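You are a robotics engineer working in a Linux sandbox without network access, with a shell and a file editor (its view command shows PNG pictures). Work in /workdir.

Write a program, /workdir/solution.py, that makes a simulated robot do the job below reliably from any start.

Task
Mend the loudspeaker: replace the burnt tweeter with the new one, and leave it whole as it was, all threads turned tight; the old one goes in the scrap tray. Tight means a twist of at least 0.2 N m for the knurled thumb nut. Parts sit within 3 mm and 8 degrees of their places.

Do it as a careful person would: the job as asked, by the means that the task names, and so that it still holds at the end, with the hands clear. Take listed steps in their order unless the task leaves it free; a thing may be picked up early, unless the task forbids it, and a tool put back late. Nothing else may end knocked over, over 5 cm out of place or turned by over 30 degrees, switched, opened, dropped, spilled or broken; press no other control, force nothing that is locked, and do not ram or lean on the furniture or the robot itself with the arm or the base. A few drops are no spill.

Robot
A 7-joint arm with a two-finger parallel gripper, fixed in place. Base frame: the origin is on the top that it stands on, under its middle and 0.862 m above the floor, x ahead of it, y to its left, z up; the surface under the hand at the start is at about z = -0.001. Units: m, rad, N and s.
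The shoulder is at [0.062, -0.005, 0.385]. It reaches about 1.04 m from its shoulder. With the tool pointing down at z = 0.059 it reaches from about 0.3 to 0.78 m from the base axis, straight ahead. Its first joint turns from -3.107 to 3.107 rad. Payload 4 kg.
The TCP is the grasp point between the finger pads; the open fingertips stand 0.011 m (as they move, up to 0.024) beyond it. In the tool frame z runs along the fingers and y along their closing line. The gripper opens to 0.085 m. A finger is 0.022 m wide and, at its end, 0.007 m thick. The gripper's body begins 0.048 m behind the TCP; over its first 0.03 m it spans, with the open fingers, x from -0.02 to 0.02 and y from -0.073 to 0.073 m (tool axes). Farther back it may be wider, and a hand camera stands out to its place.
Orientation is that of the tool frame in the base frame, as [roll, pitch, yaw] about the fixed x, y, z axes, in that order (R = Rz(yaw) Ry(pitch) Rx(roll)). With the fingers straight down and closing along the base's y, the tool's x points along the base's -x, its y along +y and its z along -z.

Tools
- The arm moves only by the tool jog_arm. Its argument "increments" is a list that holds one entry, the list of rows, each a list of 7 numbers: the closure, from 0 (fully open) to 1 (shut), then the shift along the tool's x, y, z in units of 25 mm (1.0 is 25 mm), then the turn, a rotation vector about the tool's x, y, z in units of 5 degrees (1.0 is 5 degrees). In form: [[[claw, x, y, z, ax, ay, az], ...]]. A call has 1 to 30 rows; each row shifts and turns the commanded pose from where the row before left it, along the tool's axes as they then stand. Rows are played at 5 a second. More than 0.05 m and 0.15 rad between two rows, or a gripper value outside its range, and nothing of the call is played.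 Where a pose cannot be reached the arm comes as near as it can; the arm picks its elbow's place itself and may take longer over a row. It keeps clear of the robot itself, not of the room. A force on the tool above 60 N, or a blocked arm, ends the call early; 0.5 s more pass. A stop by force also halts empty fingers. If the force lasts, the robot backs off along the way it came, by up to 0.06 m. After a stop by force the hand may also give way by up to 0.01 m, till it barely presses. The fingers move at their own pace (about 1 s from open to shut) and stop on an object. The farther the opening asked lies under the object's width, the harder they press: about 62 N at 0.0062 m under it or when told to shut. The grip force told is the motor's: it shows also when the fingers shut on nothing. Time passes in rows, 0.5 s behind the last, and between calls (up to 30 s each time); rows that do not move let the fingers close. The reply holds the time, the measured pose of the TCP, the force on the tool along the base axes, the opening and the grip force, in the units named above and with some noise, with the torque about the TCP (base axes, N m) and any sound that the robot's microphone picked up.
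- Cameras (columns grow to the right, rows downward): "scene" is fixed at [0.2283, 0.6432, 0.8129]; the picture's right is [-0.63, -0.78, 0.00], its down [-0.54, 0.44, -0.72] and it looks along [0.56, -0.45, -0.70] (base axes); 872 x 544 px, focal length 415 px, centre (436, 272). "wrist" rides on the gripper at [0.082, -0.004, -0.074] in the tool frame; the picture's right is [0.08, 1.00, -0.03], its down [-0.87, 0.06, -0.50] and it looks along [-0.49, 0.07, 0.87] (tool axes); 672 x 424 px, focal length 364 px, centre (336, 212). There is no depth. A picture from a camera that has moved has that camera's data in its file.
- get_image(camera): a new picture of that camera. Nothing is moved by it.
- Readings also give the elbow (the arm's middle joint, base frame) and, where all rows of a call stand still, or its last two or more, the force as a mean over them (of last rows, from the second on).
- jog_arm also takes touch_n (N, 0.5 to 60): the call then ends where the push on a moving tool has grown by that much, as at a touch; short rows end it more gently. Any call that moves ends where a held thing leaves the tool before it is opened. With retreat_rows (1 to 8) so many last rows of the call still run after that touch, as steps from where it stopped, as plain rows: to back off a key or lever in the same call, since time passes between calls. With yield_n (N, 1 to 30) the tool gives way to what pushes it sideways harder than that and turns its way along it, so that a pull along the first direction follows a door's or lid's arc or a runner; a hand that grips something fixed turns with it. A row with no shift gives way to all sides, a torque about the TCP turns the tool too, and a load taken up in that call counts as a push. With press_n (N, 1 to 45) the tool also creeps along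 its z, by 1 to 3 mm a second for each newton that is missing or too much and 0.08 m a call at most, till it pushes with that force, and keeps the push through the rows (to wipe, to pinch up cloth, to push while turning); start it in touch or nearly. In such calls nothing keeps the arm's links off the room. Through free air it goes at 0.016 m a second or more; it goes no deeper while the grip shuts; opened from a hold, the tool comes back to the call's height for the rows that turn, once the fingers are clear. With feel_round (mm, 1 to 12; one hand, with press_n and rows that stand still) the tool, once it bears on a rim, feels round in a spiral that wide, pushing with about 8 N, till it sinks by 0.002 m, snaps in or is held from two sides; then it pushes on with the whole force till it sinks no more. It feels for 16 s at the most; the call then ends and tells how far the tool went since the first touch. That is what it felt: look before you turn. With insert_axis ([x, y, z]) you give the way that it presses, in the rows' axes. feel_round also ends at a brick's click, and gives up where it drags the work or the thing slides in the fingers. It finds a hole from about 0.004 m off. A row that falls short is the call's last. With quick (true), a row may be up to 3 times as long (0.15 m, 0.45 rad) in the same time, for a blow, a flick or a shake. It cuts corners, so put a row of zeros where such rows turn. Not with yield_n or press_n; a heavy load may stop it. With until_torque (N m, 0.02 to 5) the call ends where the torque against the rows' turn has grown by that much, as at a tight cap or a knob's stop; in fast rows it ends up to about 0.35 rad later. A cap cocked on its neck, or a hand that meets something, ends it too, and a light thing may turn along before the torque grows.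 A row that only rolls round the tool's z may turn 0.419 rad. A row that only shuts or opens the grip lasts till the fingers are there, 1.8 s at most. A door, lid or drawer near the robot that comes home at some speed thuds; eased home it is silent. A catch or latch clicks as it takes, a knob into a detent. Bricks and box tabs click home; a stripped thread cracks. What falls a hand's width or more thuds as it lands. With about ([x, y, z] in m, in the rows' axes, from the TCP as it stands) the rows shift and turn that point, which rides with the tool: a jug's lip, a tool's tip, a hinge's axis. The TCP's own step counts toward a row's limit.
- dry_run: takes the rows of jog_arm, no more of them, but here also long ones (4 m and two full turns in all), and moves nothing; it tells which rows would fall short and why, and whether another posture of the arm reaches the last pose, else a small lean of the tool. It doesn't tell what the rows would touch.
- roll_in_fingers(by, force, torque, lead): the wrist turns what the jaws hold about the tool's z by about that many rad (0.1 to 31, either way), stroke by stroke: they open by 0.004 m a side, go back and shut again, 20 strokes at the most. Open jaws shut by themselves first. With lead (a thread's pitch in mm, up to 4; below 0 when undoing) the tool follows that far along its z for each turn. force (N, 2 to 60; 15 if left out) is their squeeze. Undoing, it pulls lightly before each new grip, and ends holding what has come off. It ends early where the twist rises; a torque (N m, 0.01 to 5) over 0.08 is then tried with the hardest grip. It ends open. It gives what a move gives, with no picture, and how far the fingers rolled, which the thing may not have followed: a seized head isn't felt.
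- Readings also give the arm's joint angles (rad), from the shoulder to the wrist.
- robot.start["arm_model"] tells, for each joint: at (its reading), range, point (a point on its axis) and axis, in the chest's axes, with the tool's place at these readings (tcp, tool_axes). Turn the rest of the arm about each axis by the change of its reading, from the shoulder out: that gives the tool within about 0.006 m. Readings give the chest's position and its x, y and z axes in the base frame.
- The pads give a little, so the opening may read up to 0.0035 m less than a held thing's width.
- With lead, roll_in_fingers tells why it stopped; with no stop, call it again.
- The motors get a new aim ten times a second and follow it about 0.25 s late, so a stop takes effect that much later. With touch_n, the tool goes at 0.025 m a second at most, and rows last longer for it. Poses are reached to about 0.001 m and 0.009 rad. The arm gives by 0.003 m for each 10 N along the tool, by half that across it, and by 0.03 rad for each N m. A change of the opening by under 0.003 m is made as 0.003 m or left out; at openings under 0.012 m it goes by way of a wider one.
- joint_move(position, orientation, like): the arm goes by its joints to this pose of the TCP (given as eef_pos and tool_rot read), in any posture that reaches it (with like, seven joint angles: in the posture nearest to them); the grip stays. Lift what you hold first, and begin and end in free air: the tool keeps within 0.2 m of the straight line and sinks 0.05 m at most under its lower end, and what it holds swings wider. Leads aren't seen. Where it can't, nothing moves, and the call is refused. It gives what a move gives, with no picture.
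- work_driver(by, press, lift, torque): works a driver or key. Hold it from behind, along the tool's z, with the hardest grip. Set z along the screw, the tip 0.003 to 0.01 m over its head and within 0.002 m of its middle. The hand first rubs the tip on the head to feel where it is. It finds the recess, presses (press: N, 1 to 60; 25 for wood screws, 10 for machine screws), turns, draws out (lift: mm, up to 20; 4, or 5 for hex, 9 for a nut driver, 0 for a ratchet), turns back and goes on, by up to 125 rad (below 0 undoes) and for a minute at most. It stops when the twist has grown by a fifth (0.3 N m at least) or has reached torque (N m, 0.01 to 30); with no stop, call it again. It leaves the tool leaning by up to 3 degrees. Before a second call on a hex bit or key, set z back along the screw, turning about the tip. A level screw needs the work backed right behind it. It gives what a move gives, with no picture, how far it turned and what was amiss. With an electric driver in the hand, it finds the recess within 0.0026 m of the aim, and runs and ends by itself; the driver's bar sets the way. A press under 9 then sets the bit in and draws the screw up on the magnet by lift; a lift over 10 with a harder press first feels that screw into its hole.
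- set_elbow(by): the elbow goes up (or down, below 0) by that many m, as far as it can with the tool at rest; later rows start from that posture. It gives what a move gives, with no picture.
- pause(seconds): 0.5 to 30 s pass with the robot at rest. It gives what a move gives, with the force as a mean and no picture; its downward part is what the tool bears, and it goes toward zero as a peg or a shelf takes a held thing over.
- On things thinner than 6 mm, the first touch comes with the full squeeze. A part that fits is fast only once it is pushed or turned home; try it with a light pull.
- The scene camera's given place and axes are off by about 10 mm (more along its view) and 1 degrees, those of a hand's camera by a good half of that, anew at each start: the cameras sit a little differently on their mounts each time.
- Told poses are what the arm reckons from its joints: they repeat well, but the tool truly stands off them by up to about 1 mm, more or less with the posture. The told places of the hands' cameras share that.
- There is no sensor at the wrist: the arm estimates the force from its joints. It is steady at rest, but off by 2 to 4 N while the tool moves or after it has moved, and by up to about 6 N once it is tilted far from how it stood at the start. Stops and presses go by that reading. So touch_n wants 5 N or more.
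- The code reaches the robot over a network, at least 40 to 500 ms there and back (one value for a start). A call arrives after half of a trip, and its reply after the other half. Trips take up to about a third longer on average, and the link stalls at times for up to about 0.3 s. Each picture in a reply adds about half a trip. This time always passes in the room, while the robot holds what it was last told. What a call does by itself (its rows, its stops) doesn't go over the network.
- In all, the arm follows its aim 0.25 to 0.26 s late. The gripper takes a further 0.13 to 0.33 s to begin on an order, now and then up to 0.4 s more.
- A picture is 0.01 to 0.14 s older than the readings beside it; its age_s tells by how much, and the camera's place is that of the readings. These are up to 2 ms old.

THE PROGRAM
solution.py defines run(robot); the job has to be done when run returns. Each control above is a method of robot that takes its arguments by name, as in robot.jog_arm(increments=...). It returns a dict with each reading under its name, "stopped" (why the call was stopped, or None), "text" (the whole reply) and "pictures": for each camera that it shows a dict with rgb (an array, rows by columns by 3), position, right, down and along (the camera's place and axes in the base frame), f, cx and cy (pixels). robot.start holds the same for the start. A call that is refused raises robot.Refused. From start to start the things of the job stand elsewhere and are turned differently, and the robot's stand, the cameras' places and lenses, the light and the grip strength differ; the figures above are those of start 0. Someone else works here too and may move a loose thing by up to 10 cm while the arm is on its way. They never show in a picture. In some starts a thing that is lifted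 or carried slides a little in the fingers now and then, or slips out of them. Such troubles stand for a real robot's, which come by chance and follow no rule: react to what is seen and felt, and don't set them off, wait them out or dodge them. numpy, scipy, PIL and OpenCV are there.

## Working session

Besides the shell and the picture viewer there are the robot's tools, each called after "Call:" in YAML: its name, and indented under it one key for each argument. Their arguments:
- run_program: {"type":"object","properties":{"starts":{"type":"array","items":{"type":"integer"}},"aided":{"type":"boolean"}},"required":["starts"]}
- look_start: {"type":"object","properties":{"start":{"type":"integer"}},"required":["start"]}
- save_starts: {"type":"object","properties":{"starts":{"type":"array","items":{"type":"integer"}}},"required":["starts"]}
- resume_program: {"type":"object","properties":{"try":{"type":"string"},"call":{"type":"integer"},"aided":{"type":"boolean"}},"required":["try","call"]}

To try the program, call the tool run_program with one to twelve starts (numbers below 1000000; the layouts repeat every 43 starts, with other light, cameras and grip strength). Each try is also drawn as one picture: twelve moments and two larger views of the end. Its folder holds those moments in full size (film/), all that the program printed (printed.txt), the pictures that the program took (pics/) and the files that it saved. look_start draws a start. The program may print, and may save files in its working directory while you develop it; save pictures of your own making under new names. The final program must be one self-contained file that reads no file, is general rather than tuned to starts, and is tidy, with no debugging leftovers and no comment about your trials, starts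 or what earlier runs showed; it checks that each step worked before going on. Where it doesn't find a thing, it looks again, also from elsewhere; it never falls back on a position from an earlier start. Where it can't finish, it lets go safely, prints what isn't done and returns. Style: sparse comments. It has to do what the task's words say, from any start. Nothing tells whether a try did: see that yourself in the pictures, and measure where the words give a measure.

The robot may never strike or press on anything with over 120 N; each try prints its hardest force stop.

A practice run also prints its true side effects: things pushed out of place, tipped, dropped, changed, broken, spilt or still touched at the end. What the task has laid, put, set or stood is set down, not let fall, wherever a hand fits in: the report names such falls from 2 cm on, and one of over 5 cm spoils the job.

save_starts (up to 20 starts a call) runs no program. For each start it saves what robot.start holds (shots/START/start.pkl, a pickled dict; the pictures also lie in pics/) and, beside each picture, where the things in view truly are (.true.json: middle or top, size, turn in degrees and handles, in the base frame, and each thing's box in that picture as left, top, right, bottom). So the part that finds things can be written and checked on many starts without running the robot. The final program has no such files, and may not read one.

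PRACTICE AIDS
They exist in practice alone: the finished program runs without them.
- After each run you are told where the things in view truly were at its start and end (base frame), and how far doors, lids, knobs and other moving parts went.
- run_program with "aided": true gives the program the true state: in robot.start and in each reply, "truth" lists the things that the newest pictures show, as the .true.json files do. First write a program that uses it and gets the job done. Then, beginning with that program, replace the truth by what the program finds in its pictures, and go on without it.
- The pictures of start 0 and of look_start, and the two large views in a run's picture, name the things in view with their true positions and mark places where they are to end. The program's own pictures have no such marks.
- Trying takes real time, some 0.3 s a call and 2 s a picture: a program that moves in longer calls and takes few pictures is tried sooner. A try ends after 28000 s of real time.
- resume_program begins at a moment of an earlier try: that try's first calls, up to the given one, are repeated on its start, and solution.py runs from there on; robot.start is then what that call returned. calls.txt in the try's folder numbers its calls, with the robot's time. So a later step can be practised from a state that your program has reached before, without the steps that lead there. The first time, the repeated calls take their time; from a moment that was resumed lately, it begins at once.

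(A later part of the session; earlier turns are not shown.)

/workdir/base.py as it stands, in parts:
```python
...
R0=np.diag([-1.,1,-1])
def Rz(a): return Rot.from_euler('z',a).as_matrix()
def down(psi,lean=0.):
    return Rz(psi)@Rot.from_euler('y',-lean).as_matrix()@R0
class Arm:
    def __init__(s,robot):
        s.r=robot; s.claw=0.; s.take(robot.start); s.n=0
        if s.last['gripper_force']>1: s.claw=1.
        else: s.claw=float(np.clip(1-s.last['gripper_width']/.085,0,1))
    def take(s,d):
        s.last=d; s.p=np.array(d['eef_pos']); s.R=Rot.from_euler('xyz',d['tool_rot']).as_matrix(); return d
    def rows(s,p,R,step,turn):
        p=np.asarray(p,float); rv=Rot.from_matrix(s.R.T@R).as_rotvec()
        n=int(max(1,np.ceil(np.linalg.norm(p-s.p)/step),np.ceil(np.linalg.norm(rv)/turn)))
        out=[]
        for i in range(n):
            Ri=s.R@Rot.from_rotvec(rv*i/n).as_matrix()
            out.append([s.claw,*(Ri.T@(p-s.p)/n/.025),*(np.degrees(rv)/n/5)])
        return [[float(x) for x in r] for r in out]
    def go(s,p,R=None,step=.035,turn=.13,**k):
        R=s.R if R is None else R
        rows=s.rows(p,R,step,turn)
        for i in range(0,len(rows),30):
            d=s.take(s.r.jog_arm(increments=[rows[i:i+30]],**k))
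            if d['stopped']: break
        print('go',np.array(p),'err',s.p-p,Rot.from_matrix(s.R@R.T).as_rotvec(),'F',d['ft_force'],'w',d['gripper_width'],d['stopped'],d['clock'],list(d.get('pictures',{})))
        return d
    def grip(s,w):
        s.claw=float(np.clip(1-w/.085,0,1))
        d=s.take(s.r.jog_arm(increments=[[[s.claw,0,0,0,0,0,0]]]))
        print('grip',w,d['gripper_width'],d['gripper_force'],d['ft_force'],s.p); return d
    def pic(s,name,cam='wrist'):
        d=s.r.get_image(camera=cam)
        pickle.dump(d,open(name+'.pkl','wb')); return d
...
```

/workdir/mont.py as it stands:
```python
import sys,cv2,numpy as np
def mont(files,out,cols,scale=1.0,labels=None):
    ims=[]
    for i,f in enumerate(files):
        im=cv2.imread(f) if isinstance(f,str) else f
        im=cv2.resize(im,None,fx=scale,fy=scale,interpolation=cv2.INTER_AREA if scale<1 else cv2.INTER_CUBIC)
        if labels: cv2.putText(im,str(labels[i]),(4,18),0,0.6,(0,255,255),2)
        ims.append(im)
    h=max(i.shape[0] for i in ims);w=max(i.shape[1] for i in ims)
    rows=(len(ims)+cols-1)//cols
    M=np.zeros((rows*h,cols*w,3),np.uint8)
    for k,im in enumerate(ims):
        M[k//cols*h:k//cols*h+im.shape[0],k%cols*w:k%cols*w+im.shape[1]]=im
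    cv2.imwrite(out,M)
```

```bash
cd /workdir; ls runs runs/004_start0 runs/004_start0/*/; cut -c1-250 runs/004_start0/printed.txt | head -50; cut -c1-200 runs/004_start0/calls.txt | tail -8
```

```text
runs:
004_start0

runs/004_start0:
a.pkl
b.pkl
c.pkl
calls.txt
d.pkl
e.pkl
f.pkl
film
film.png
g.pkl
h.pkl
i.pkl
j.pkl
leaf.pkl
pics
printed.txt
solution.py

runs/004_start0/film/:
00_0s.png
01_6s.png
02_6s.png
03_12s.png
04_18s.png
05_18s.png
06_19s.png
07_19s.png
08_25s.png
09_93s.png
10_93s.png
11_94s.png

runs/004_start0/pics/:
000_scene.json
000_scene.png
000_wrist.json
000_wrist.png
002_wrist.json
002_wrist.png
005_wrist.json
005_wrist.png
007_wrist.json
007_wrist.png
009_wrist.json
009_wrist.png
013_wrist.json
013_wrist.png
015_wrist.json
015_wrist.png
019_wrist.json
019_wrist.png
020_scene.json
020_scene.png
027_wrist.json
027_wrist.png
030_wrist.json
030_wrist.png
032_wrist.json
032_wrist.png
dict_keys(['stopped', 'text', 'clock', 'eef_pos', 'tool_rot', 'ft_force', 'wrist_torque', 'gripper_width', 'gripper_force', 'joint angles', 'elbow', 'chest position', 'chest axes', 'truth', 'pictures', 'arm_model'])
go [ 0.66 -0.05  0.33] err [-0.0548 -0.0235  0.0114] [0.1619 0.1642 0.6596] F [1.3, -1.6, -0.2] w 0.0853 None 2.9 []
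clock: 2.9
eef_pos: [0.6052, -0.0735, 0.3414]
tool_rot: [-3.037, 0.295, 2.274]
ft_force: [1.3, -1.6, -0.2]
wrist_torque: [0.47, 0.16, -0.21]
gripper_width: 0.0853
gripper_force: 0.0
joint angles: [0.522, 1.478, 2.347, 1.405, -1.499, 2.051, -3.054]
elbow: [0.4321, 0.1948, 0.419]
out of reach, approached as far as the arm can: row 8 (row 8: joint 6, 7 at its end (1 is at the shoulder); short by 0.007 m and 0.07 rad)
joints allow a turn about the tool's z of: [0.0, -6.109]
chest position: [-0.0, 0.0002, 0.3849]
chest axes: [[1.0, 0.0, 0.0], [0.0, 1.0, 0.0], [0.0, 0.0, 1.0]]
dict_keys(['stopped', 'text', 'clock', 'eef_pos', 'tool_rot', 'ft_force', 'wrist_torque', 'gripper_width', 'gripper_force', 'joint angles', 'elbow', 'out of reach, approached as far as the arm can', "joints allow a turn about the tool's z of", 'chest
taken dict_keys(['stopped', 'text', 'taken', 'truth', 'pictures'])
go [ 0.558 -0.003  0.272] err [0.0003 0.0006 0.0001] [ 0.0013  0.0022 -0.004 ] F [1.3, -0.8, -2.1] w 0.0853 None 5.5 []
go [ 0.548 -0.003  0.182] err [-0.0005 -0.0005  0.    ] [ 0.0016  0.0002 -0.004 ] F [0.0, -0.6, 1.0] w 0.0853 None 6.9 []
go [ 0.528 -0.003  0.182] err [-0.0001 -0.0005  0.0005] [-0.0028 -0.0024  0.0052] F [0.7, -1.5, -0.7] w 0.0853 None 8.5 []
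go [ 0.528 -0.003  0.242] err [0.0005 0.0003 0.0003] [ 0.0013  0.0022 -0.004 ] F [0.9, -2.0, -0.4] w 0.0853 None 10.2 []
go [0.356 0.046 0.226] err [-0.0011 -0.0002 -0.0005] [-0.0011 -0.0032  0.007 ] F [1.5, -1.2, -0.5] w 0.0853 None 12.2 []
go [0.356 0.046 0.096] err [ 0.0005 -0.0003 -0.0015] [-0.0021  0.0037 -0.002 ] F [0.6, -0.9, 1.1] w 0.0853 None 13.7 []
go [0.356 0.046 0.146] err [-0.0003 -0.0009 -0.0044] [ 0.0033 -0.0033  0.1992] F [1.7, -1.7, -1.0] w 0.0853 None 17.6 []
go [0.356 0.056 0.076] err [-0.0009 -0.0115  0.0648] [0.5039 0.0448 0.1963] F [0.7, -0.5, -1.7] w 0.0853 None 18.4 []
clock: 18.4
eef_pos: [0.3551, 0.0445, 0.1408]
tool_rot: [3.136, -0.005, 1.77]
ft_force: [0.7, -0.5, -1.7]
wrist_torque: [0.0, 0.19, -0.06]
gripper_width: 0.0853
gripper_force: 0.0
joint angles: [0.929, 1.728, 2.086, 2.363, -1.307, 2.047, -3.058]
elbow: [0.3197, 0.323, 0.3129]
out of reach, approached as far as the arm can: row 1 (row 1: joint 6, 7 at its end (1 is at the shoulder); short by 0.013 m and 0.105 rad)
joints allow a turn about the tool's z of: [0.0, -6.283]
chest position: [-0.0, 0.0002, 0.3849]
chest axes: [[1.0, 0.0, 0.0], [0.0, 1.0, 0.0], [0.0, 0.0, 1.0]]
go [0.356 0.046 0.246] err [-0.0002  0.0007  0.0011] [-0.0033 -0.0025  0.006 ] F [0.3, -2.4, -2.9] w 0.0853 None 21.8 []
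go [0.521 0.045 0.237] err [ 0.     -0.0012 -0.0009] [-0.0012  0.0014 -0.0038] F [0.6, -3.2, -0.7] w 0.0853 None 25.0 []
grip 0.045 0.0453 0.1 [-0.2, -2.6, -0.2] [0.521  0.0438 0.2361]
go [0.521 0.045 0.187] err [-0.0002 -0.0005 -0.0003] [-0.0003  0.002  -0.002 ] F [-0.3, -2.9, -0.6] w 0.0453 None 27.6 []
go [0.521 0.045 0.155] err [0.0004 0.0007 0.0005] [-0.     0.     0.002] F [2.2, -2.0, -1.3] w 0.0453 None 29.6 []
clock: 93.1
eef_pos: [0.522, 0.0462, 0.1575]
tool_rot: [-3.138, 0.007, -2.489]
ft_force: [0.2, -2.0, 1.5]
mean force: [0.3, -1.83, 1.31]
wrist_torque: [0.19, 0.04, -0.1]
gripper_width: 0.0384
20 26.6 s jog_arm
21 27.6 s jog_arm
22 29.6 s jog_arm
23 29.7 s get_image
24 93.1 s roll_in_fingers
25 93.2 s get_image
26 94.3 s jog_arm
27 94.4 s get_image
```

View /workdir/runs/004_start0/film.png

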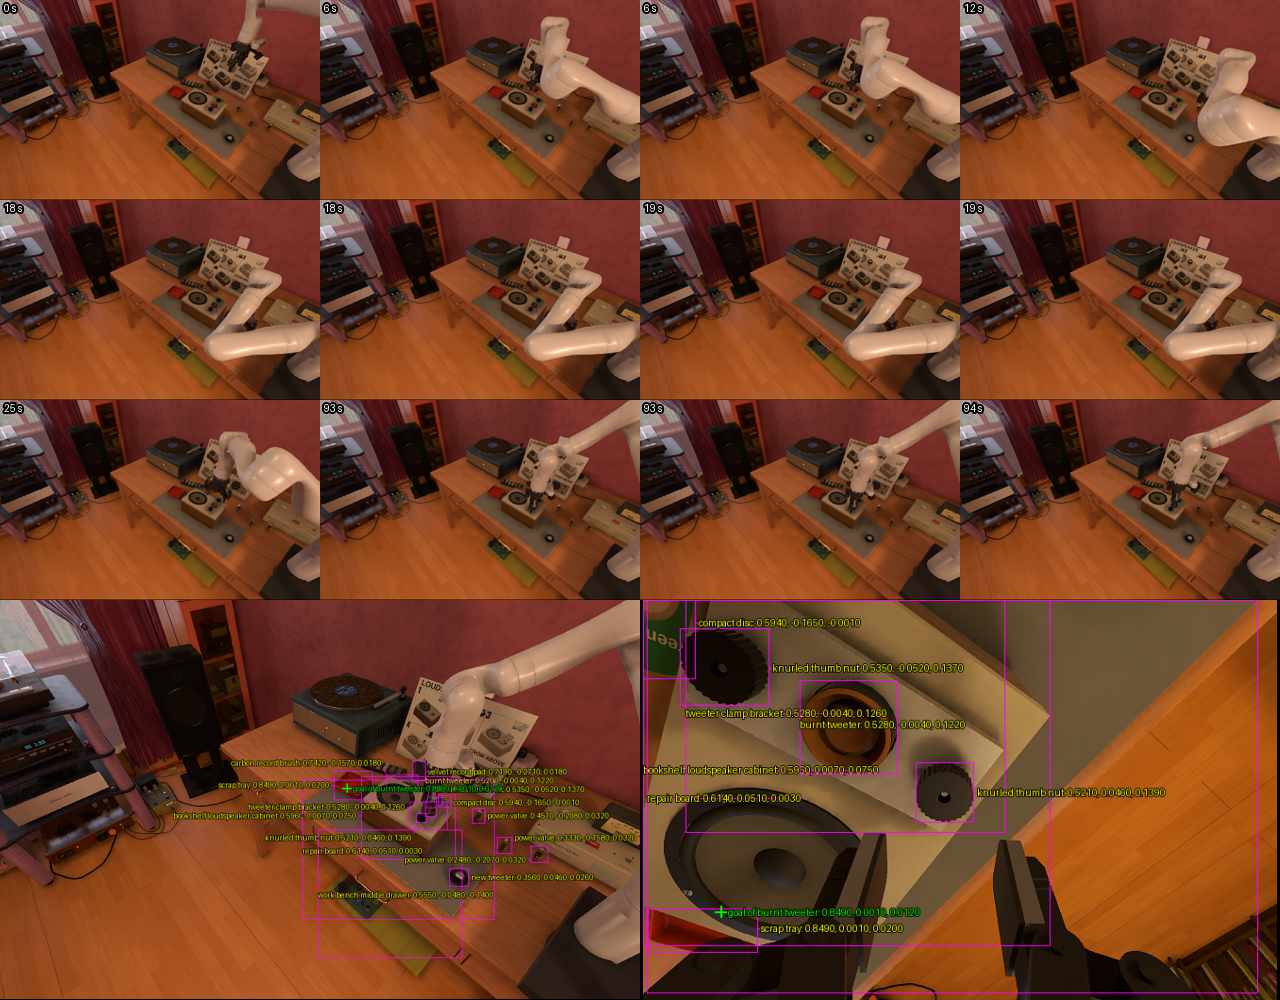

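```bash
cd /workdir; python3 -c "
from mont import *
S=['002','005','007','009','013','015','019','027','030']
mont([f'runs/004_start0/pics/{s}_wrist.png' for s in S],f'view/a.png',3,1,S)
"
```

```text
(no output)
```

View /workdir/view/a.png

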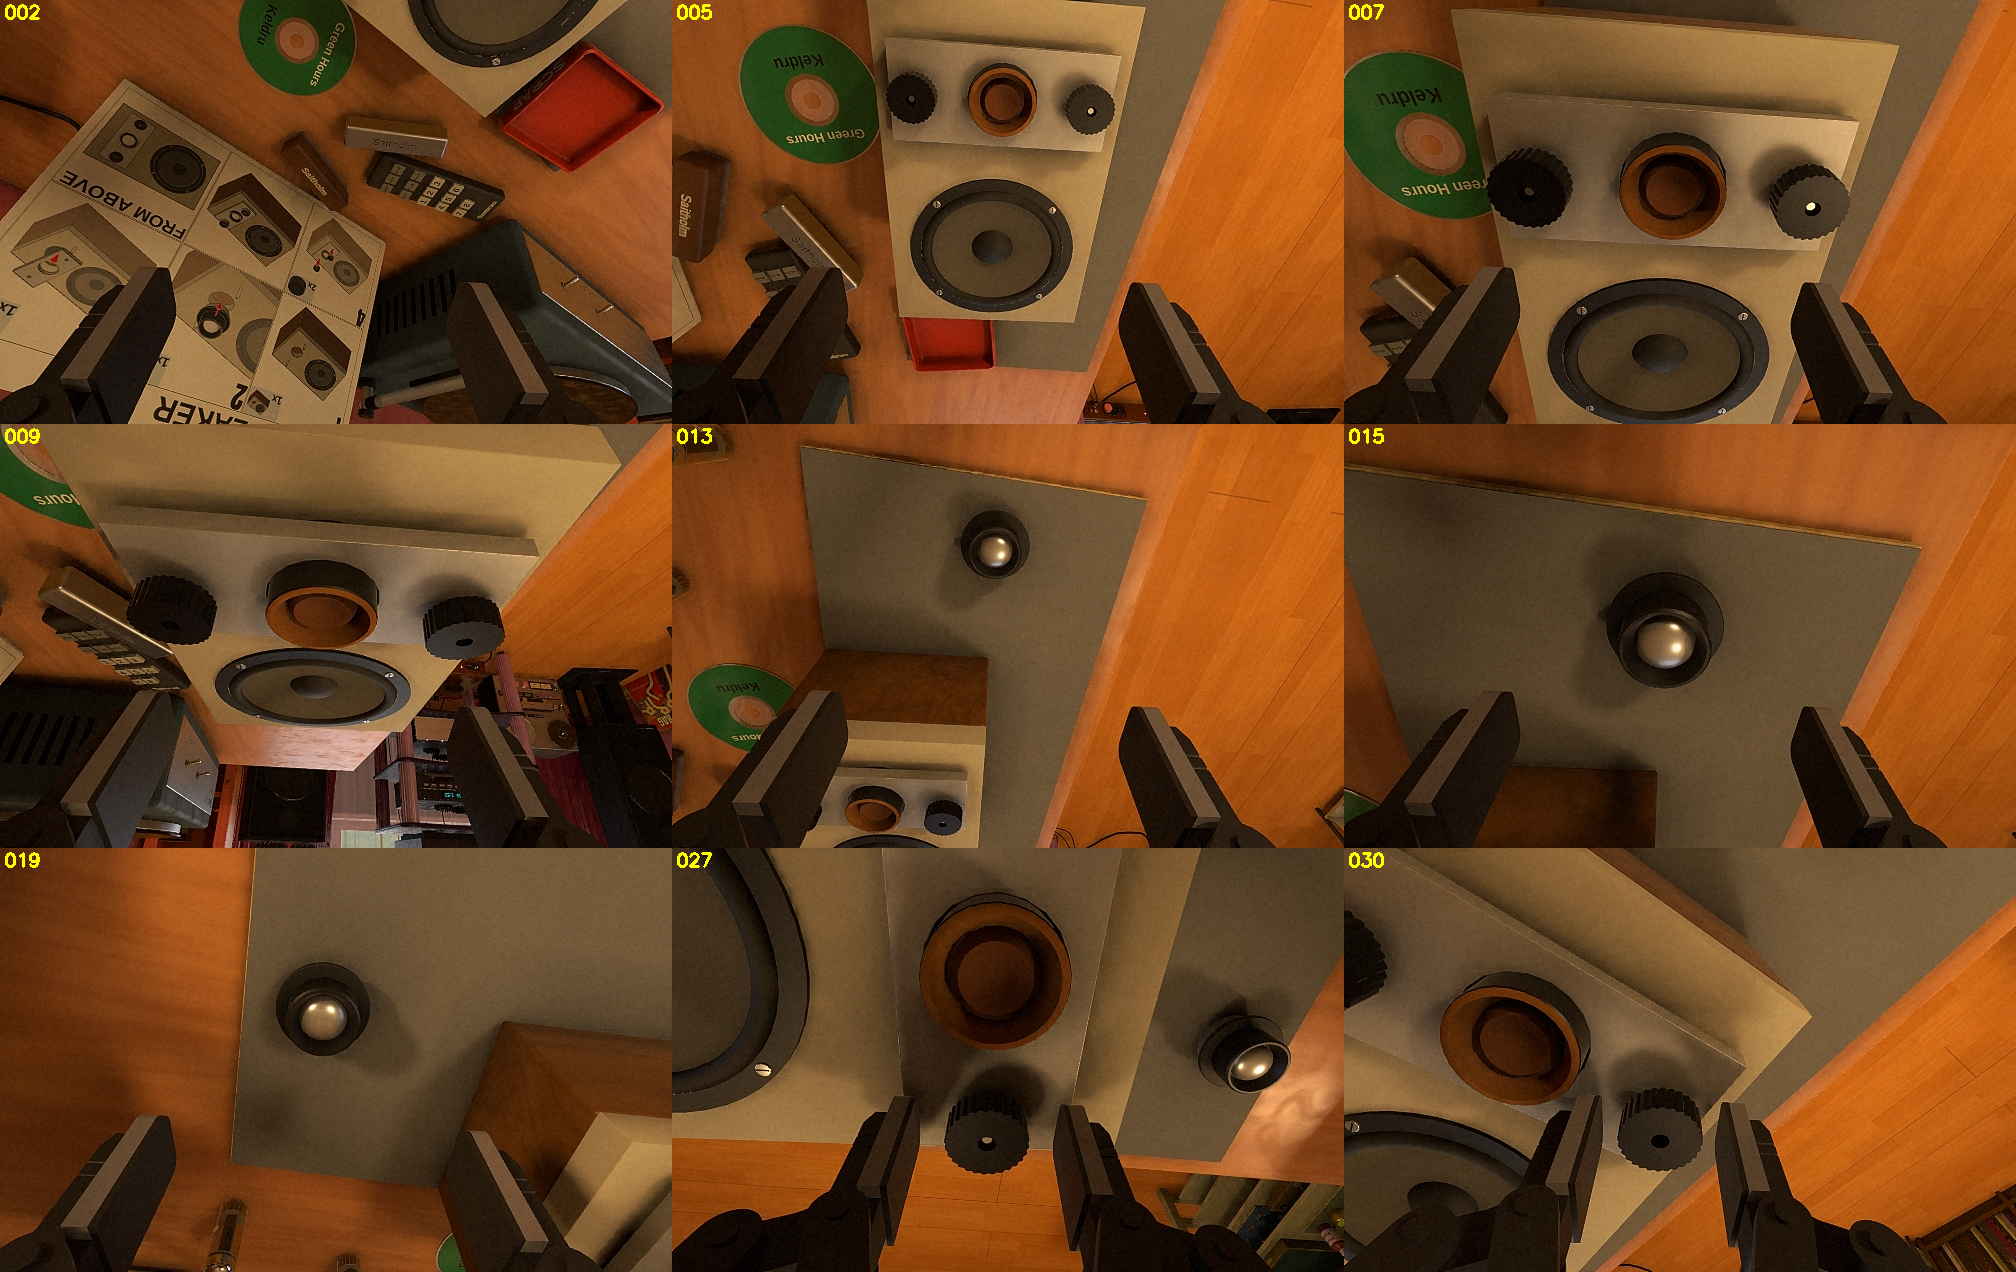

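```bash
cd /workdir; cat base.py > solution.py; cat >> solution.py <<'E'
def short(d): print({k:v for k,v in d.items() if k not in('text','truth','pictures','chest axes','chest position','elbow')})
def show(d):
    for t in d['truth']:
        if any(k in t['name'] for k in ('nut','tweeter')): print('   ',t['name'],t['centre'],t['yaw'],t['tilt'],t['foot_top_z'])
def undo(a):
    for i in range(5):
        d=a.take(a.r.roll_in_fingers(by=-31,lead=-1.0,torque=1.0)); short(d)
        show(a.pic('x'))
        if d['gripper_force']>2: a.claw=1-(d['gripper_width']-.002)/.085; return
def run(robot):
    a=Arm(robot); S=robot.start
    psi=np.radians(8)
    a.go([.521,.046,.157],down(psi+np.pi/2))
    undo(a)
    a.go(a.p+[0,0,.03]); a.go([.521,.046,.19],down(psi+np.pi/2)); a.pic('a')
    a.go([.40,-.03,.19]); a.go([.4,-.03,.05]); a.go([.4,-.03,.02],step=.002,touch_n=6); a.grip(.045); a.pic('b'); a.go([.4,-.03,.19]); show(a.pic('c'))
    a.go([.535,-.052,.19]); a.go([.535,-.052,.155],step=.005,touch_n=8)
    undo(a)
    a.go(a.p+[0,0,.03]); a.go([.535,-.052,.19],down(psi+np.pi/2)); a.pic('d')
    a.go([.35,-.03,.19]); a.go([.35,-.03,.05]); a.go([.35,-.03,.02],step=.002,touch_n=6); a.grip(.04);  a.go([.35,-.03,.19]);
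    a.go([.528,-.003,.19],down(psi+np.pi)); show(a.pic('e'))
    a.go([.528,-.003,.17],down(psi+np.pi,.5)); a.pic('f')
    a.go([.528,-.003,.19],down(psi+np.pi))
E
```

```text
(no output)
```

Call:
resume_program:
  try: "004_start0"
  call: 26
  aided: true

```text
start 0: the program crashed; ended at 100 s after 4 calls; force stops 0; side effects: the hand isn't clear of ls nut1; ls nut1 was turned back after it was tightened; picture: runs/005_start0/film.png
truly, at the start (base frame, m): bookshelf loudspeaker cabinet middle [0.596, 0.007, 0.075], turned -172.0 degrees; new tweeter middle [0.356, 0.046, 0.026], turned -67.0 degrees; tweeter clamp bracket middle [0.528, -0.003, 0.126], turned -172.0 degrees; knurled thumb nut middle [0.521, 0.045, 0.137], turned -22.0 degrees; knurled thumb nut middle [0.535, -0.052, 0.137], turned -158.0 degrees; burnt tweeter middle [0.528, -0.003, 0.122], turned -172.0 degrees; scrap tray top [0.849, 0.001, 0.012], turned -75.0 degrees; power valve middle [0.451, -0.208, 0.032], turned -113.0 degrees; compact disc middle [0.594, -0.165, -0.001], turned -72.0 degrees; power valve middle [0.333, -0.158, 0.032], turned -85.0 degrees; repair board middle [0.614, 0.051, 0.003], turned -175.0 degrees; carbon record brush middle [0.742, -0.157, 0.018], turned 39.0 degrees; loudspeaker leaflet middle [0.695, -0.391, 0.158], turned -175.0 degrees; velvet record pad middle [0.719, -0.271, 0.018], turned -14.0 degrees; remote stop key middle [0.785, -0.186, 0.02], slid to -0.0 (shut 0.0, open 0.002); remote pause key middle [0.792, -0.203, 0.02], slid to -0.0 (shut 0.0, open 0.002)
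truly, at the end (base frame, m): bookshelf loudspeaker cabinet middle [0.596, 0.007, 0.075], turned -172.0 degrees; new tweeter middle [0.356, 0.046, 0.026], turned -67.0 degrees; tweeter clamp bracket middle [0.528, -0.004, 0.126], turned -171.0 degrees; knurled thumb nut middle [0.521, 0.046, 0.139], turned 100.0 degrees; knurled thumb nut middle [0.535, -0.052, 0.137], turned -158.0 degrees; burnt tweeter middle [0.528, -0.004, 0.122], turned -171.0 degrees; scrap tray top [0.849, 0.001, 0.012], turned -75.0 degrees; repair board middle [0.614, 0.051, 0.003], turned -175.0 degrees; compact disc middle [0.594, -0.165, -0.001], turned -72.0 degrees; power valve middle [0.451, -0.208, 0.032], turned -113.0 degrees; power valve middle [0.333, -0.158, 0.032], turned -85.0 degrees; work bench middle drawer middle [0.555, -0.048, -0.14], slid to 0.0 (shut 0.0, open 0.387); carbon record brush middle [0.742, -0.157, 0.018], turned 39.0 degrees; scrap tray middle [0.849, 0.001, 0.02], turned -75.0 degrees; power valve middle [0.248, -0.207, 0.032], turned -136.0 degrees; velvet record pad middle [0.719, -0.271, 0.018], turned -14.0 degrees
truly, parts that move: remote stop key slides from 0 (shut) to 2 (open) mm: -0 at the start, -0 to -0 on the way, -0 at the end; remote pause key slides from 0 (shut) to 2 (open) mm: -0 at the start, -0 to -0 on the way, -0 at the end; remote next key slides from 0 (shut) to 2 (open) mm: -0 at the start, -0 to -0 on the way, -0 at the end; work bench middle drawer slides from 0 (shut) to 387 (open) mm: 0 at the start, 0 to 0 on the way, 0 at the end; valve tester test key slides from 0 (shut) to 2 (open) mm: -0 at the start, -0 to -0 on the way, -0 at the end
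go [0.521 0.046 0.157] err [0.0002 0.     0.028 ] [ 0.0035 -0.0042 -0.5868] F [-0.3, -1.3, -0.5] w 0.0384 None 96.6 []
{'stopped': 'the jaws are shut, and hold nothing', 'clock': 99.3, 'eef_pos': [0.5212, 0.0461, 0.1851], 'tool_rot': [-3.138, 0.002, -2.018], 'ft_force': [-0.1, -1.3, -0.5], 'mean force': [-0.1, -1.3, -0.6], 'wrist_torque': [0.24, -0.01, -0.19], 'gripper_width': 0.0, 'gripper_force': 49.5, 'joint angles': [-0.496, 1.682, -2.04, 1.738, 1.614, 2.049, 3.061], 'fingers rolled': 0.0, 'strokes': 0}
    new tweeter [0.356, 0.046, 0.026] -67.0 0 [0.008, 0.044]
    tweeter clamp bracket [0.528, -0.004, 0.126] -171.0 0 [0.122, 0.13]
    knurled thumb nut [0.521, 0.046, 0.139] 100.0 0 [0.132, 0.146]
    knurled thumb nut [0.535, -0.052, 0.137] -158.0 0 [0.13, 0.144]
    burnt tweeter [0.528, -0.004, 0.122] -171.0 0 [0.104, 0.14]
Traceback (most recent call last):
  File "solution.py", line 54, in run
    a.go(a.p+[0,0,.03]); a.go([.521,.046,.19],down(psi+np.pi/2)); a.pic('a')
    ~~~~^^^^^^^^^^^^^^^
  File "solution.py", line 28, in go
    d=s.take(s.r.jog_arm(increments=[rows[i:i+30]],**k))
             ~~~~~~~~~~~^^^^^^^^^^^^^^^^^^^^^^^^^^^^^^^
Refused: 1.0235294117647058 is not a number from 0 to 1
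```

```bash
cd /workdir; ls runs; d=$(ls -d runs/* | tail -1); head -c 5000 $d/printed.txt; ls $d/pics
```

```text
004_start0
005_start0
go [0.521 0.046 0.157] err [0.0002 0.     0.028 ] [ 0.0035 -0.0042 -0.5868] F [-0.3, -1.3, -0.5] w 0.0384 None 96.6 []
{'stopped': 'the jaws are shut, and hold nothing', 'clock': 99.3, 'eef_pos': [0.5212, 0.0461, 0.1851], 'tool_rot': [-3.138, 0.002, -2.018], 'ft_force': [-0.1, -1.3, -0.5], 'mean force': [-0.1, -1.3, -0.6], 'wrist_torque': [0.24, -0.01, -0.19], 'gripper_width': 0.0, 'gripper_force': 49.5, 'joint angles': [-0.496, 1.682, -2.04, 1.738, 1.614, 2.049, 3.061], 'fingers rolled': 0.0, 'strokes': 0}
    new tweeter [0.356, 0.046, 0.026] -67.0 0 [0.008, 0.044]
    tweeter clamp bracket [0.528, -0.004, 0.126] -171.0 0 [0.122, 0.13]
    knurled thumb nut [0.521, 0.046, 0.139] 100.0 0 [0.132, 0.146]
    knurled thumb nut [0.535, -0.052, 0.137] -158.0 0 [0.13, 0.144]
    burnt tweeter [0.528, -0.004, 0.122] -171.0 0 [0.104, 0.14]
Traceback (most recent call last):
  File "solution.py", line 54, in run
    a.go(a.p+[0,0,.03]); a.go([.521,.046,.19],down(psi+np.pi/2)); a.pic('a')
    ~~~~^^^^^^^^^^^^^^^
  File "solution.py", line 28, in go
    d=s.take(s.r.jog_arm(increments=[rows[i:i+30]],**k))
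             ~~~~~~~~~~~^^^^^^^^^^^^^^^^^^^^^^^^^^^^^^^
Refused: 1.0235294117647058 is not a number from 0 to 1
036_wrist.json
036_wrist.png
```

```bash
cd /workdir; cat > kin.py <<'E'
from base import *
from scipy.optimize import least_squares
S=pickle.load(open('shots/0/start.pkl','rb')); M=S['arm_model']; C=np.array(S['chest position'])
def fk(q):
    R=np.eye(3);t=np.zeros(3);pts=[]
    for i in range(7):
        p=np.array(M['point'][i]);Ri=Rot.from_rotvec(np.array(M['axis'][i])*(q[i]-M['at'][i])).as_matrix()
        pts.append(R@p+t+C)
        t=t+R@(p-Ri@p);R=R@Ri
    return R@M['tcp']+t+C,R@np.array(M['tool_axes']).T,pts
def ik(p,R):
    lo,hi=np.array(M['range']).T
    az=np.arctan2(p[1],p[0]-.06)
    def f(q):
        pp,RR,_=fk(q);return np.r_[pp-p,.3*Rot.from_matrix(RR@R.T).as_rotvec(),1e-3*q[2]]
    r=least_squares(f,[az,.6,0,1.5,0,1.,0],bounds=(lo,hi));return r.x,np.linalg.norm(r.fun[:6])
if __name__=='__main__':
    print(np.array(fk(np.zeros(7))[2]),fk(np.zeros(7))[:2])
    for z in (.04,.15,.25,.35,.45):
      for lean in (0,.2,.4,.6):
        ok=[r for r in np.arange(.12,1,.02) if ik(np.array([r+.06,0,z]),down(np.pi,-lean))[1]<1e-3]
        print(z,lean,round(min(ok),2),round(max(ok),2),ik(np.array([max(ok)+.06,0,z]),down(np.pi,-lean))[0],ik(np.array([min(ok)+.06,0,z]),down(np.pi,-lean))[0])
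E
python3 kin.py; python3 -c "
import pickle,numpy as np,cv2
from base import *
from mont import *
ims=[]
for s in (1,12,19,21):
    d=pickle.load(open(f'shots/{s}/start.pkl','rb'));c=d['pictures']['scene'];im=cv2.convertScaleAbs(c['rgb'][...,::-1],alpha=1.8)
    R=Rot.from_euler('xyz',d['tool_rot']).as_matrix()
    def pr(t):
        v=np.array([c['right'],c['down'],c['along']])@(R@t+d['eef_pos']-c['position']);return (int(c['cx']+c['f']*v[0]/v[2]),int(c['cy']+c['f']*v[1]/v[2]))
    for x in (-.1,-.05,0,.05,.1): cv2.line(im,pr(np.array([x,0,0])),pr(np.array([x,0,-.2])),(0,255,0),1)
    for z in (0,-.05,-.1,-.15,-.2): cv2.line(im,pr(np.array([-.1,0,z])),pr(np.array([.1,0,z])),(0,255,255),1)
    ims.append(im)
mont(ims,'view/a.png',2,.9)
"
```

```text
[[ 0.06    0.0002  0.2566]
 [ 0.06   -0.0052  0.3849]
 [ 0.0599 -0.0116  0.5953]
 [ 0.06   -0.0052  0.8057]
 [ 0.06    0.0012  1.0141]
 [ 0.06    0.0014  1.12  ]
 [ 0.06    0.0015  1.2874]] (array([0.06  , 0.0015, 1.4295]), array([[-1.    , -0.0003, -0.0001],
       [ 0.0003, -1.    ,  0.0001],
       [-0.0001,  0.0001,  1.    ]]))
0.04 0 0.24 0.72 [-0.0019  1.4502  0.      0.3978 -0.0001  1.2937  0.0019] [-0.0605  0.887  -0.073   2.5307 -0.2057 -0.2802  0.2122]
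0.04 0.2 0.3 0.78 [-0.0019  1.4521  0.      0.4137 -0.0006  1.0759  0.0021] [-0.1023  0.9185 -0.1282  2.5307 -0.1945 -0.5124  0.214 ]
0.04 0.4 0.36 0.84 [-0.0019  1.4907  0.      0.3822 -0.0011  0.8688  0.0024] [-0.0059  0.9794  0.      2.519   0.0034 -0.7566  0.0029]
0.04 0.6 0.4 0.9 [-0.0019  1.5997  0.      0.2195 -0.0018  0.7225  0.0028] [-0.0837  1.1214 -0.0971  2.5307 -0.0545 -1.1093  0.1077]
0.15 0 0.24 0.72 [-0.0019  1.3167  0.      0.3533 -0.0001  1.4716  0.002 ] [-0.0059  0.4314 -0.      2.5047 -0.      0.2057  0.0059]
0.15 0.2 0.3 0.78 [-0.0019  1.3116  0.      0.385  -0.0005  1.2451  0.002 ] [-0.0087  0.4548 -0.007   2.5148  3.0511  0.0281 -3.0482]
0.15 0.4 0.36 0.84 [-0.0019  1.3336  0.      0.3928 -0.001   1.0153  0.0023] [-0.0059  0.5291  0.      2.526   0.0075 -0.3133 -0.0018]
0.15 0.6 0.42 0.9 [-0.0019  1.4034  0.      0.3258 -0.0016  0.8125  0.0026] [-0.0057  0.6513  0.      2.5214  0.0056 -0.6309  0.0002]
0.25 0 0.16 0.7 [-0.002   1.1602  0.      0.3896 -0.0001  1.592   0.002 ] [-0.9261 -0.1075 -0.8115  2.5307 -0.1226  0.6892  0.2123]
0.25 0.2 0.24 0.76 [-0.002   1.1511  0.      0.4294 -0.0005  1.3612  0.0021] [-0.0079 -0.0211 -0.      2.5235 -0.0037  0.4393  0.0112]
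0.25 0.4 0.3 0.84 [-0.0019  1.3501  0.0017  0.0349 -0.0026  1.3567  0.002 ] [-1.1264  0.2014 -1.2419  2.5307  1.0106  0.2578 -1.0211]
0.25 0.6 0.38 0.9 [-0.0016  1.3908  0.0225  0.0349 -0.024   1.1156  0.0026] [-0.5496  0.2731 -0.6458  2.5307 -0.6955 -0.2805  0.7045]
0.35 0 0.12 0.68 [-0.0021  1.128   0.      0.138  -0.0001  1.8756  0.0021] [-1.5721  0.7386 -2.4647  2.3357  0.4395  1.437  -1.0959]
0.35 0.2 0.12 0.74 [-0.0021  1.0895  0.      0.2447 -0.0005  1.6075  0.002 ] [-1.5734  0.8141 -2.7329  2.4221  0.4884  1.4428 -1.3221]
0.35 0.4 0.12 0.8 [-0.0021  1.0686  0.      0.35   -0.001   1.3231  0.0021] [-3.0543  0.8402 -3.0077  2.5088  0.1035  1.0691 -0.0088]
0.35 0.6 0.28 0.86 [-0.002   1.0838  0.      0.4117 -0.0015  1.0462  0.0024] [-0.0135 -0.3898 -0.      2.527  -0.0194  0.4047  0.029 ]
0.45 0 0.12 0.62 [-0.0023  0.8801  0.      0.345  -0.0001  1.9166  0.0023] [-1.5721  0.7259 -2.6078  2.0343  0.3503  1.7486 -1.0886]
0.45 0.2 0.12 0.68 [-0.0023  0.8583  0.      0.4108 -0.0006  1.6725  0.0022] [-0.0242 -0.648   0.      2.1136 -0.0048  1.4761  0.0242]
0.45 0.4 0.12 0.76 [-0.0022  0.9595  0.      0.2581 -0.001   1.524   0.0021] [ 0.4362 -0.8222  0.0047  2.1884  0.1695  1.411  -0.4284]
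0.45 0.6 0.12 0.82 [-0.0022  0.9377  0.      0.4032 -0.0015  1.2007  0.0023] [ 0.026  -1.0022  0.      2.2691  0.0153  1.275  -0.0259]
```

View /workdir/view/a.png

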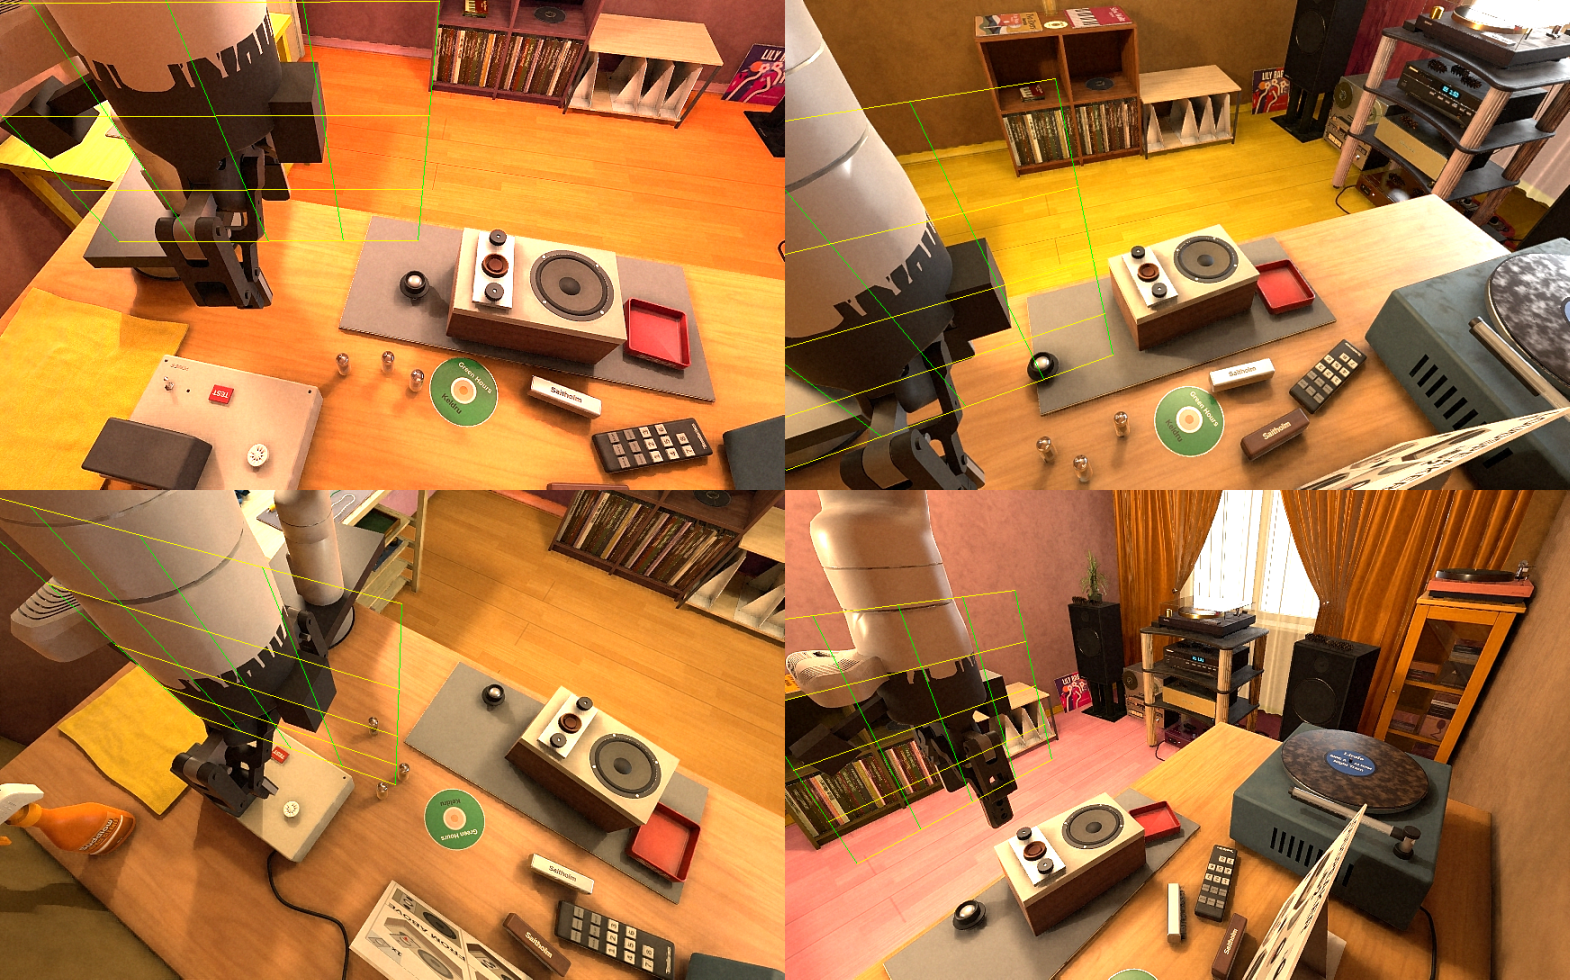

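```bash
cd /workdir; python3 - <<'E'
s=open('base.py').read()
i=s.index('    def rows(');j=s.index('    def go(')
s=s[:i]+'''    def rows(s,p,R,step,turn):
        p=np.asarray(p,float)
        t0,y0=split(s.R);t1,y1=split(R)
        j=s.last['joint angles'][6]
        y0=azim(s.p)+np.pi+j+wrap(y0-azim(s.p)-np.pi-j)
        y1=azim(p)+np.pi+wrap(y1-azim(p)-np.pi)
        n=int(max(1,np.ceil(np.linalg.norm(p-s.p)/step),np.ceil(np.hypot(y1-y0,np.linalg.norm(t1-t0))/turn)))
        Rs=[Rot.from_rotvec(t0+(t1-t0)*i/n).as_matrix()@Rz(y0+(y1-y0)*i/n)@R0 for i in range(n+1)]
        return [[float(x) for x in [np.clip(s.claw,0,1),*(Rs[i].T@(p-s.p)/n/.025),*(np.degrees(Rot.from_matrix(Rs[i].T@Rs[i+1]).as_rotvec())/5)]] for i in range(n)]
'''+s[j:]
s=s.replace('class Arm','''def wrap(a): return (a+np.pi)%(2*np.pi)-np.pi
def azim(p): return np.arctan2(p[1],p[0]-.06)
def split(R):
    ax=np.cross([0,0,-1.],R[:,2]);n=np.linalg.norm(ax)
    t=ax/max(n,1e-12)*np.arctan2(n,-R[2,2]);M=Rot.from_rotvec(-t).as_matrix()@R@R0
    return t,np.arctan2(M[1,0],M[0,0])
class Arm''')
s+='''def short(d): print({k:v for k,v in d.items() if k not in('text','truth','pictures','chest axes','chest position','elbow')})
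def show(d):
    print('   ',' | '.join(f"{t['name'][:9]} {t['centre']} {t['yaw']} {t['tilt']}" for t in d['truth'] if any(k in t['name'] for k in ('nut','tweeter'))))
'''
s=s.replace(",list(d.get('pictures',{})))",")")
open('base.py','w').write(s)
E
cat base.py > solution.py; cat >> solution.py <<'E'
def undo(a):
    for i in range(5):
        d=a.take(a.r.roll_in_fingers(by=-31,lead=-1.0,torque=1.0)); short(d)
        show(a.pic('x'))
        if d['gripper_force']>2: a.claw=1-(d['gripper_width']-.002)/.085; return
def run(robot):
    a=Arm(robot); S=robot.start
    psi=np.radians(8)
    a.go([.521,.046,.19],down(psi+np.pi/2))
    a.go([.521,.046,.157],down(psi+np.pi/2))
    undo(a)
    a.go(a.p+[0,0,.03]); a.go([.521,.046,.19],down(psi+np.pi/2)); a.pic('a')
    a.go([.40,-.03,.19]); a.go([.4,-.03,.05]); a.go([.4,-.03,.02],step=.002,touch_n=6); a.grip(.045); a.pic('b'); a.go([.4,-.03,.19]); show(a.pic('c'))
    a.go([.535,-.052,.19]); a.go([.535,-.052,.155],step=.005,touch_n=8)
    undo(a)
    a.go(a.p+[0,0,.03]); a.go([.535,-.052,.19],down(psi+np.pi/2)); a.pic('d')
    a.go([.35,-.03,.19]); a.go([.35,-.03,.05]); a.go([.35,-.03,.02],step=.002,touch_n=6); a.grip(.04);  a.go([.35,-.03,.19]);
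    a.go([.528,-.003,.19],down(psi+np.pi)); show(a.pic('e'))
    a.grip(.085)
    a.go([.528,-.003,.17],down(psi+np.pi,.5)); a.pic('f')
    a.go([.528,-.003,.19],down(psi+np.pi))
E
```

```text
(no output)
```

Call:
resume_program:
  try: "004_start0"
  call: 26
  aided: true

```text
start 0: the program ran to its end; ended at 417 s after 41 calls; force stops 0; side effects: none; picture: runs/006_start0/film.png
truly, at the start (base frame, m): bookshelf loudspeaker cabinet middle [0.596, 0.007, 0.075], turned -172.0 degrees; new tweeter middle [0.356, 0.046, 0.026], turned -67.0 degrees; tweeter clamp bracket middle [0.528, -0.003, 0.126], turned -172.0 degrees; knurled thumb nut middle [0.521, 0.045, 0.137], turned -22.0 degrees; knurled thumb nut middle [0.535, -0.052, 0.137], turned -158.0 degrees; burnt tweeter middle [0.528, -0.003, 0.122], turned -172.0 degrees; scrap tray top [0.849, 0.001, 0.012], turned -75.0 degrees; power valve middle [0.451, -0.208, 0.032], turned -113.0 degrees; compact disc middle [0.594, -0.165, -0.001], turned -72.0 degrees; power valve middle [0.333, -0.158, 0.032], turned -85.0 degrees; repair board middle [0.614, 0.051, 0.003], turned -175.0 degrees; carbon record brush middle [0.742, -0.157, 0.018], turned 39.0 degrees; loudspeaker leaflet middle [0.695, -0.391, 0.158], turned -175.0 degrees; velvet record pad middle [0.719, -0.271, 0.018], turned -14.0 degrees; remote stop key middle [0.785, -0.186, 0.02], slid to -0.0 (shut 0.0, open 0.002); remote pause key middle [0.792, -0.203, 0.02], slid to -0.0 (shut 0.0, open 0.002)
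truly, at the end (base frame, m): bookshelf loudspeaker cabinet middle [0.596, 0.007, 0.075], turned -172.0 degrees; new tweeter middle [0.356, 0.046, 0.026], turned -67.0 degrees; tweeter clamp bracket middle [0.528, -0.003, 0.126], turned -171.0 degrees; knurled thumb nut middle [0.521, 0.046, 0.141], turned 122.0 degrees; knurled thumb nut middle [0.535, -0.052, 0.141], turned 37.0 degrees; burnt tweeter middle [0.528, -0.002, 0.122], turned -169.0 degrees; scrap tray top [0.849, 0.001, 0.012], turned -75.0 degrees; repair board middle [0.614, 0.051, 0.003], turned -175.0 degrees; compact disc middle [0.594, -0.165, -0.001], turned -72.0 degrees; power valve middle [0.451, -0.208, 0.032], turned -113.0 degrees; power valve middle [0.333, -0.158, 0.032], turned -85.0 degrees; carbon record brush middle [0.742, -0.157, 0.018], turned 39.0 degrees; work bench middle drawer middle [0.555, -0.048, -0.14], slid to 0.0 (shut 0.0, open 0.387); scrap tray middle [0.849, 0.001, 0.02], turned -75.0 degrees; velvet record pad middle [0.719, -0.271, 0.018], turned -14.0 degrees; power valve middle [0.248, -0.207, 0.032], turned -136.0 degrees
truly, parts that move: remote stop key slides from 0 (shut) to 2 (open) mm: -0 at the start, -0 to -0 on the way, -0 at the end; remote pause key slides from 0 (shut) to 2 (open) mm: -0 at the start, -0 to -0 on the way, -0 at the end; work bench middle drawer slides from 0 (shut) to 387 (open) mm: 0 at the start, 0 to 0 on the way, 0 at the end; valve tester test key slides from 0 (shut) to 2 (open) mm: -0 at the start, -0 to -0 on the way, -0 at the end
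'gripper_force': 0.0, 'joint angles': [-0.644, 0.918, -0.901, 1.705, 0.853, 0.953, 2.871], 'fingers rolled': -12.566, 'strokes': 5}
    new tweet [0.356, 0.046, 0.026] -67.0 0 | tweeter c [0.528, -0.003, 0.126] -171.0 0 | knurled t [0.521, 0.046, 0.141] 123.0 0 | knurled t [0.535, -0.052, 0.141] -58.0 0 | burnt twe [0.528, -0.002, 0.122] -169.0 0
{'stopped': 'it has come off its thread and is still held', 'clock': 386.1, 'eef_pos': [0.5368, -0.0514, 0.1657], 'tool_rot': [3.134, 0.007, -2.819], 'ft_force': [2.1, 0.0, -1.7], 'wrist_torque': [0.03, 0.2, -0.2], 'gripper_width': 0.026, 'gripper_force': 61.3, 'joint angles': [-0.644, 0.911, -0.908, 1.695, 0.845, 0.97, 2.88], 'fingers rolled': -3.142, 'strokes': 2}
    new tweet [0.356, 0.046, 0.026] -67.0 0 | tweeter c [0.528, -0.003, 0.126] -171.0 0 | knurled t [0.521, 0.046, 0.141] 123.0 0 | knurled t [0.536, -0.052, 0.147] 123.0 0 | burnt twe [0.528, -0.002, 0.122] -169.0 0
go [ 0.5368 -0.0514  0.1957] err [-0.0005 -0.0007 -0.0005] [-0.0009 -0.0003 -0.002 ] F [1.8, 0.2, -0.4] w 0.0251 None 397.3
go [ 0.535 -0.052  0.19 ] err [ 0.0005  0.0004 -0.0005] [0.0015 0.0038 0.0022] F [1.5, -0.9, -2.5] w 0.0251 None 400.1
go [ 0.35 -0.03  0.19] err [-0.0011 -0.0006 -0.0009] [ 0.0006 -0.004  -0.004 ] F [1.0, -1.8, -0.8] w 0.0251 None 402.1
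go [ 0.35 -0.03  0.05] err [ 0.0003 -0.0003 -0.0001] [-0.0031  0.0076  0.    ] F [1.0, -0.1, -0.4] w 0.0251 None 403.5
go [ 0.35 -0.03  0.02] err [ 0.0013 -0.0008  0.0122] [ 0.0005 -0.004  -0.    ] F [0.4, -1.1, 2.4] w 0.0251 stopped in row 11: the force on the tool changed by as much as was asked; the commanded pose now lies on the row's line, as far along as the tool got 406.4
grip 0.04 0.04 0.0 [0.7, -0.7, 1.6] [ 0.3513 -0.0308  0.0322]
go [ 0.35 -0.03  0.19] err [-0.0008  0.0001  0.0003] [ 0.0013 -0.0018 -0.    ] F [1.9, -0.8, -1.9] w 0.04 None 409.3
go [ 0.528 -0.003  0.19 ] err [0.0005 0.0011 0.0002] [-0.0016 -0.0002  0.0024] F [0.5, -2.8, -0.7] w 0.04 None 412.5
    new tweet [0.356, 0.046, 0.026] -67.0 0 | tweeter c [0.528, -0.003, 0.126] -171.0 0 | knurled t [0.521, 0.046, 0.141] 122.0 0 | knurled t [0.535, -0.052, 0.141] 37.0 0 | burnt twe [0.528, -0.002, 0.122] -169.0 0
grip 0.085 0.0849 0.0 [0.9, -2.9, -0.8] [ 0.5281 -0.0019  0.1901]
go [ 0.528 -0.003  0.17 ] err [ 0.     -0.0002  0.0014] [-0.0002 -0.001   0.0036] F [0.1, -2.0, 0.4] w 0.0849 None 415.8
go [ 0.528 -0.003  0.19 ] err [ 0.0003 -0.0004 -0.0013] [-0.0019  0.0018  0.0034] F [2.6, -1.4, -2.5] w 0.0853 None 417.4
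```

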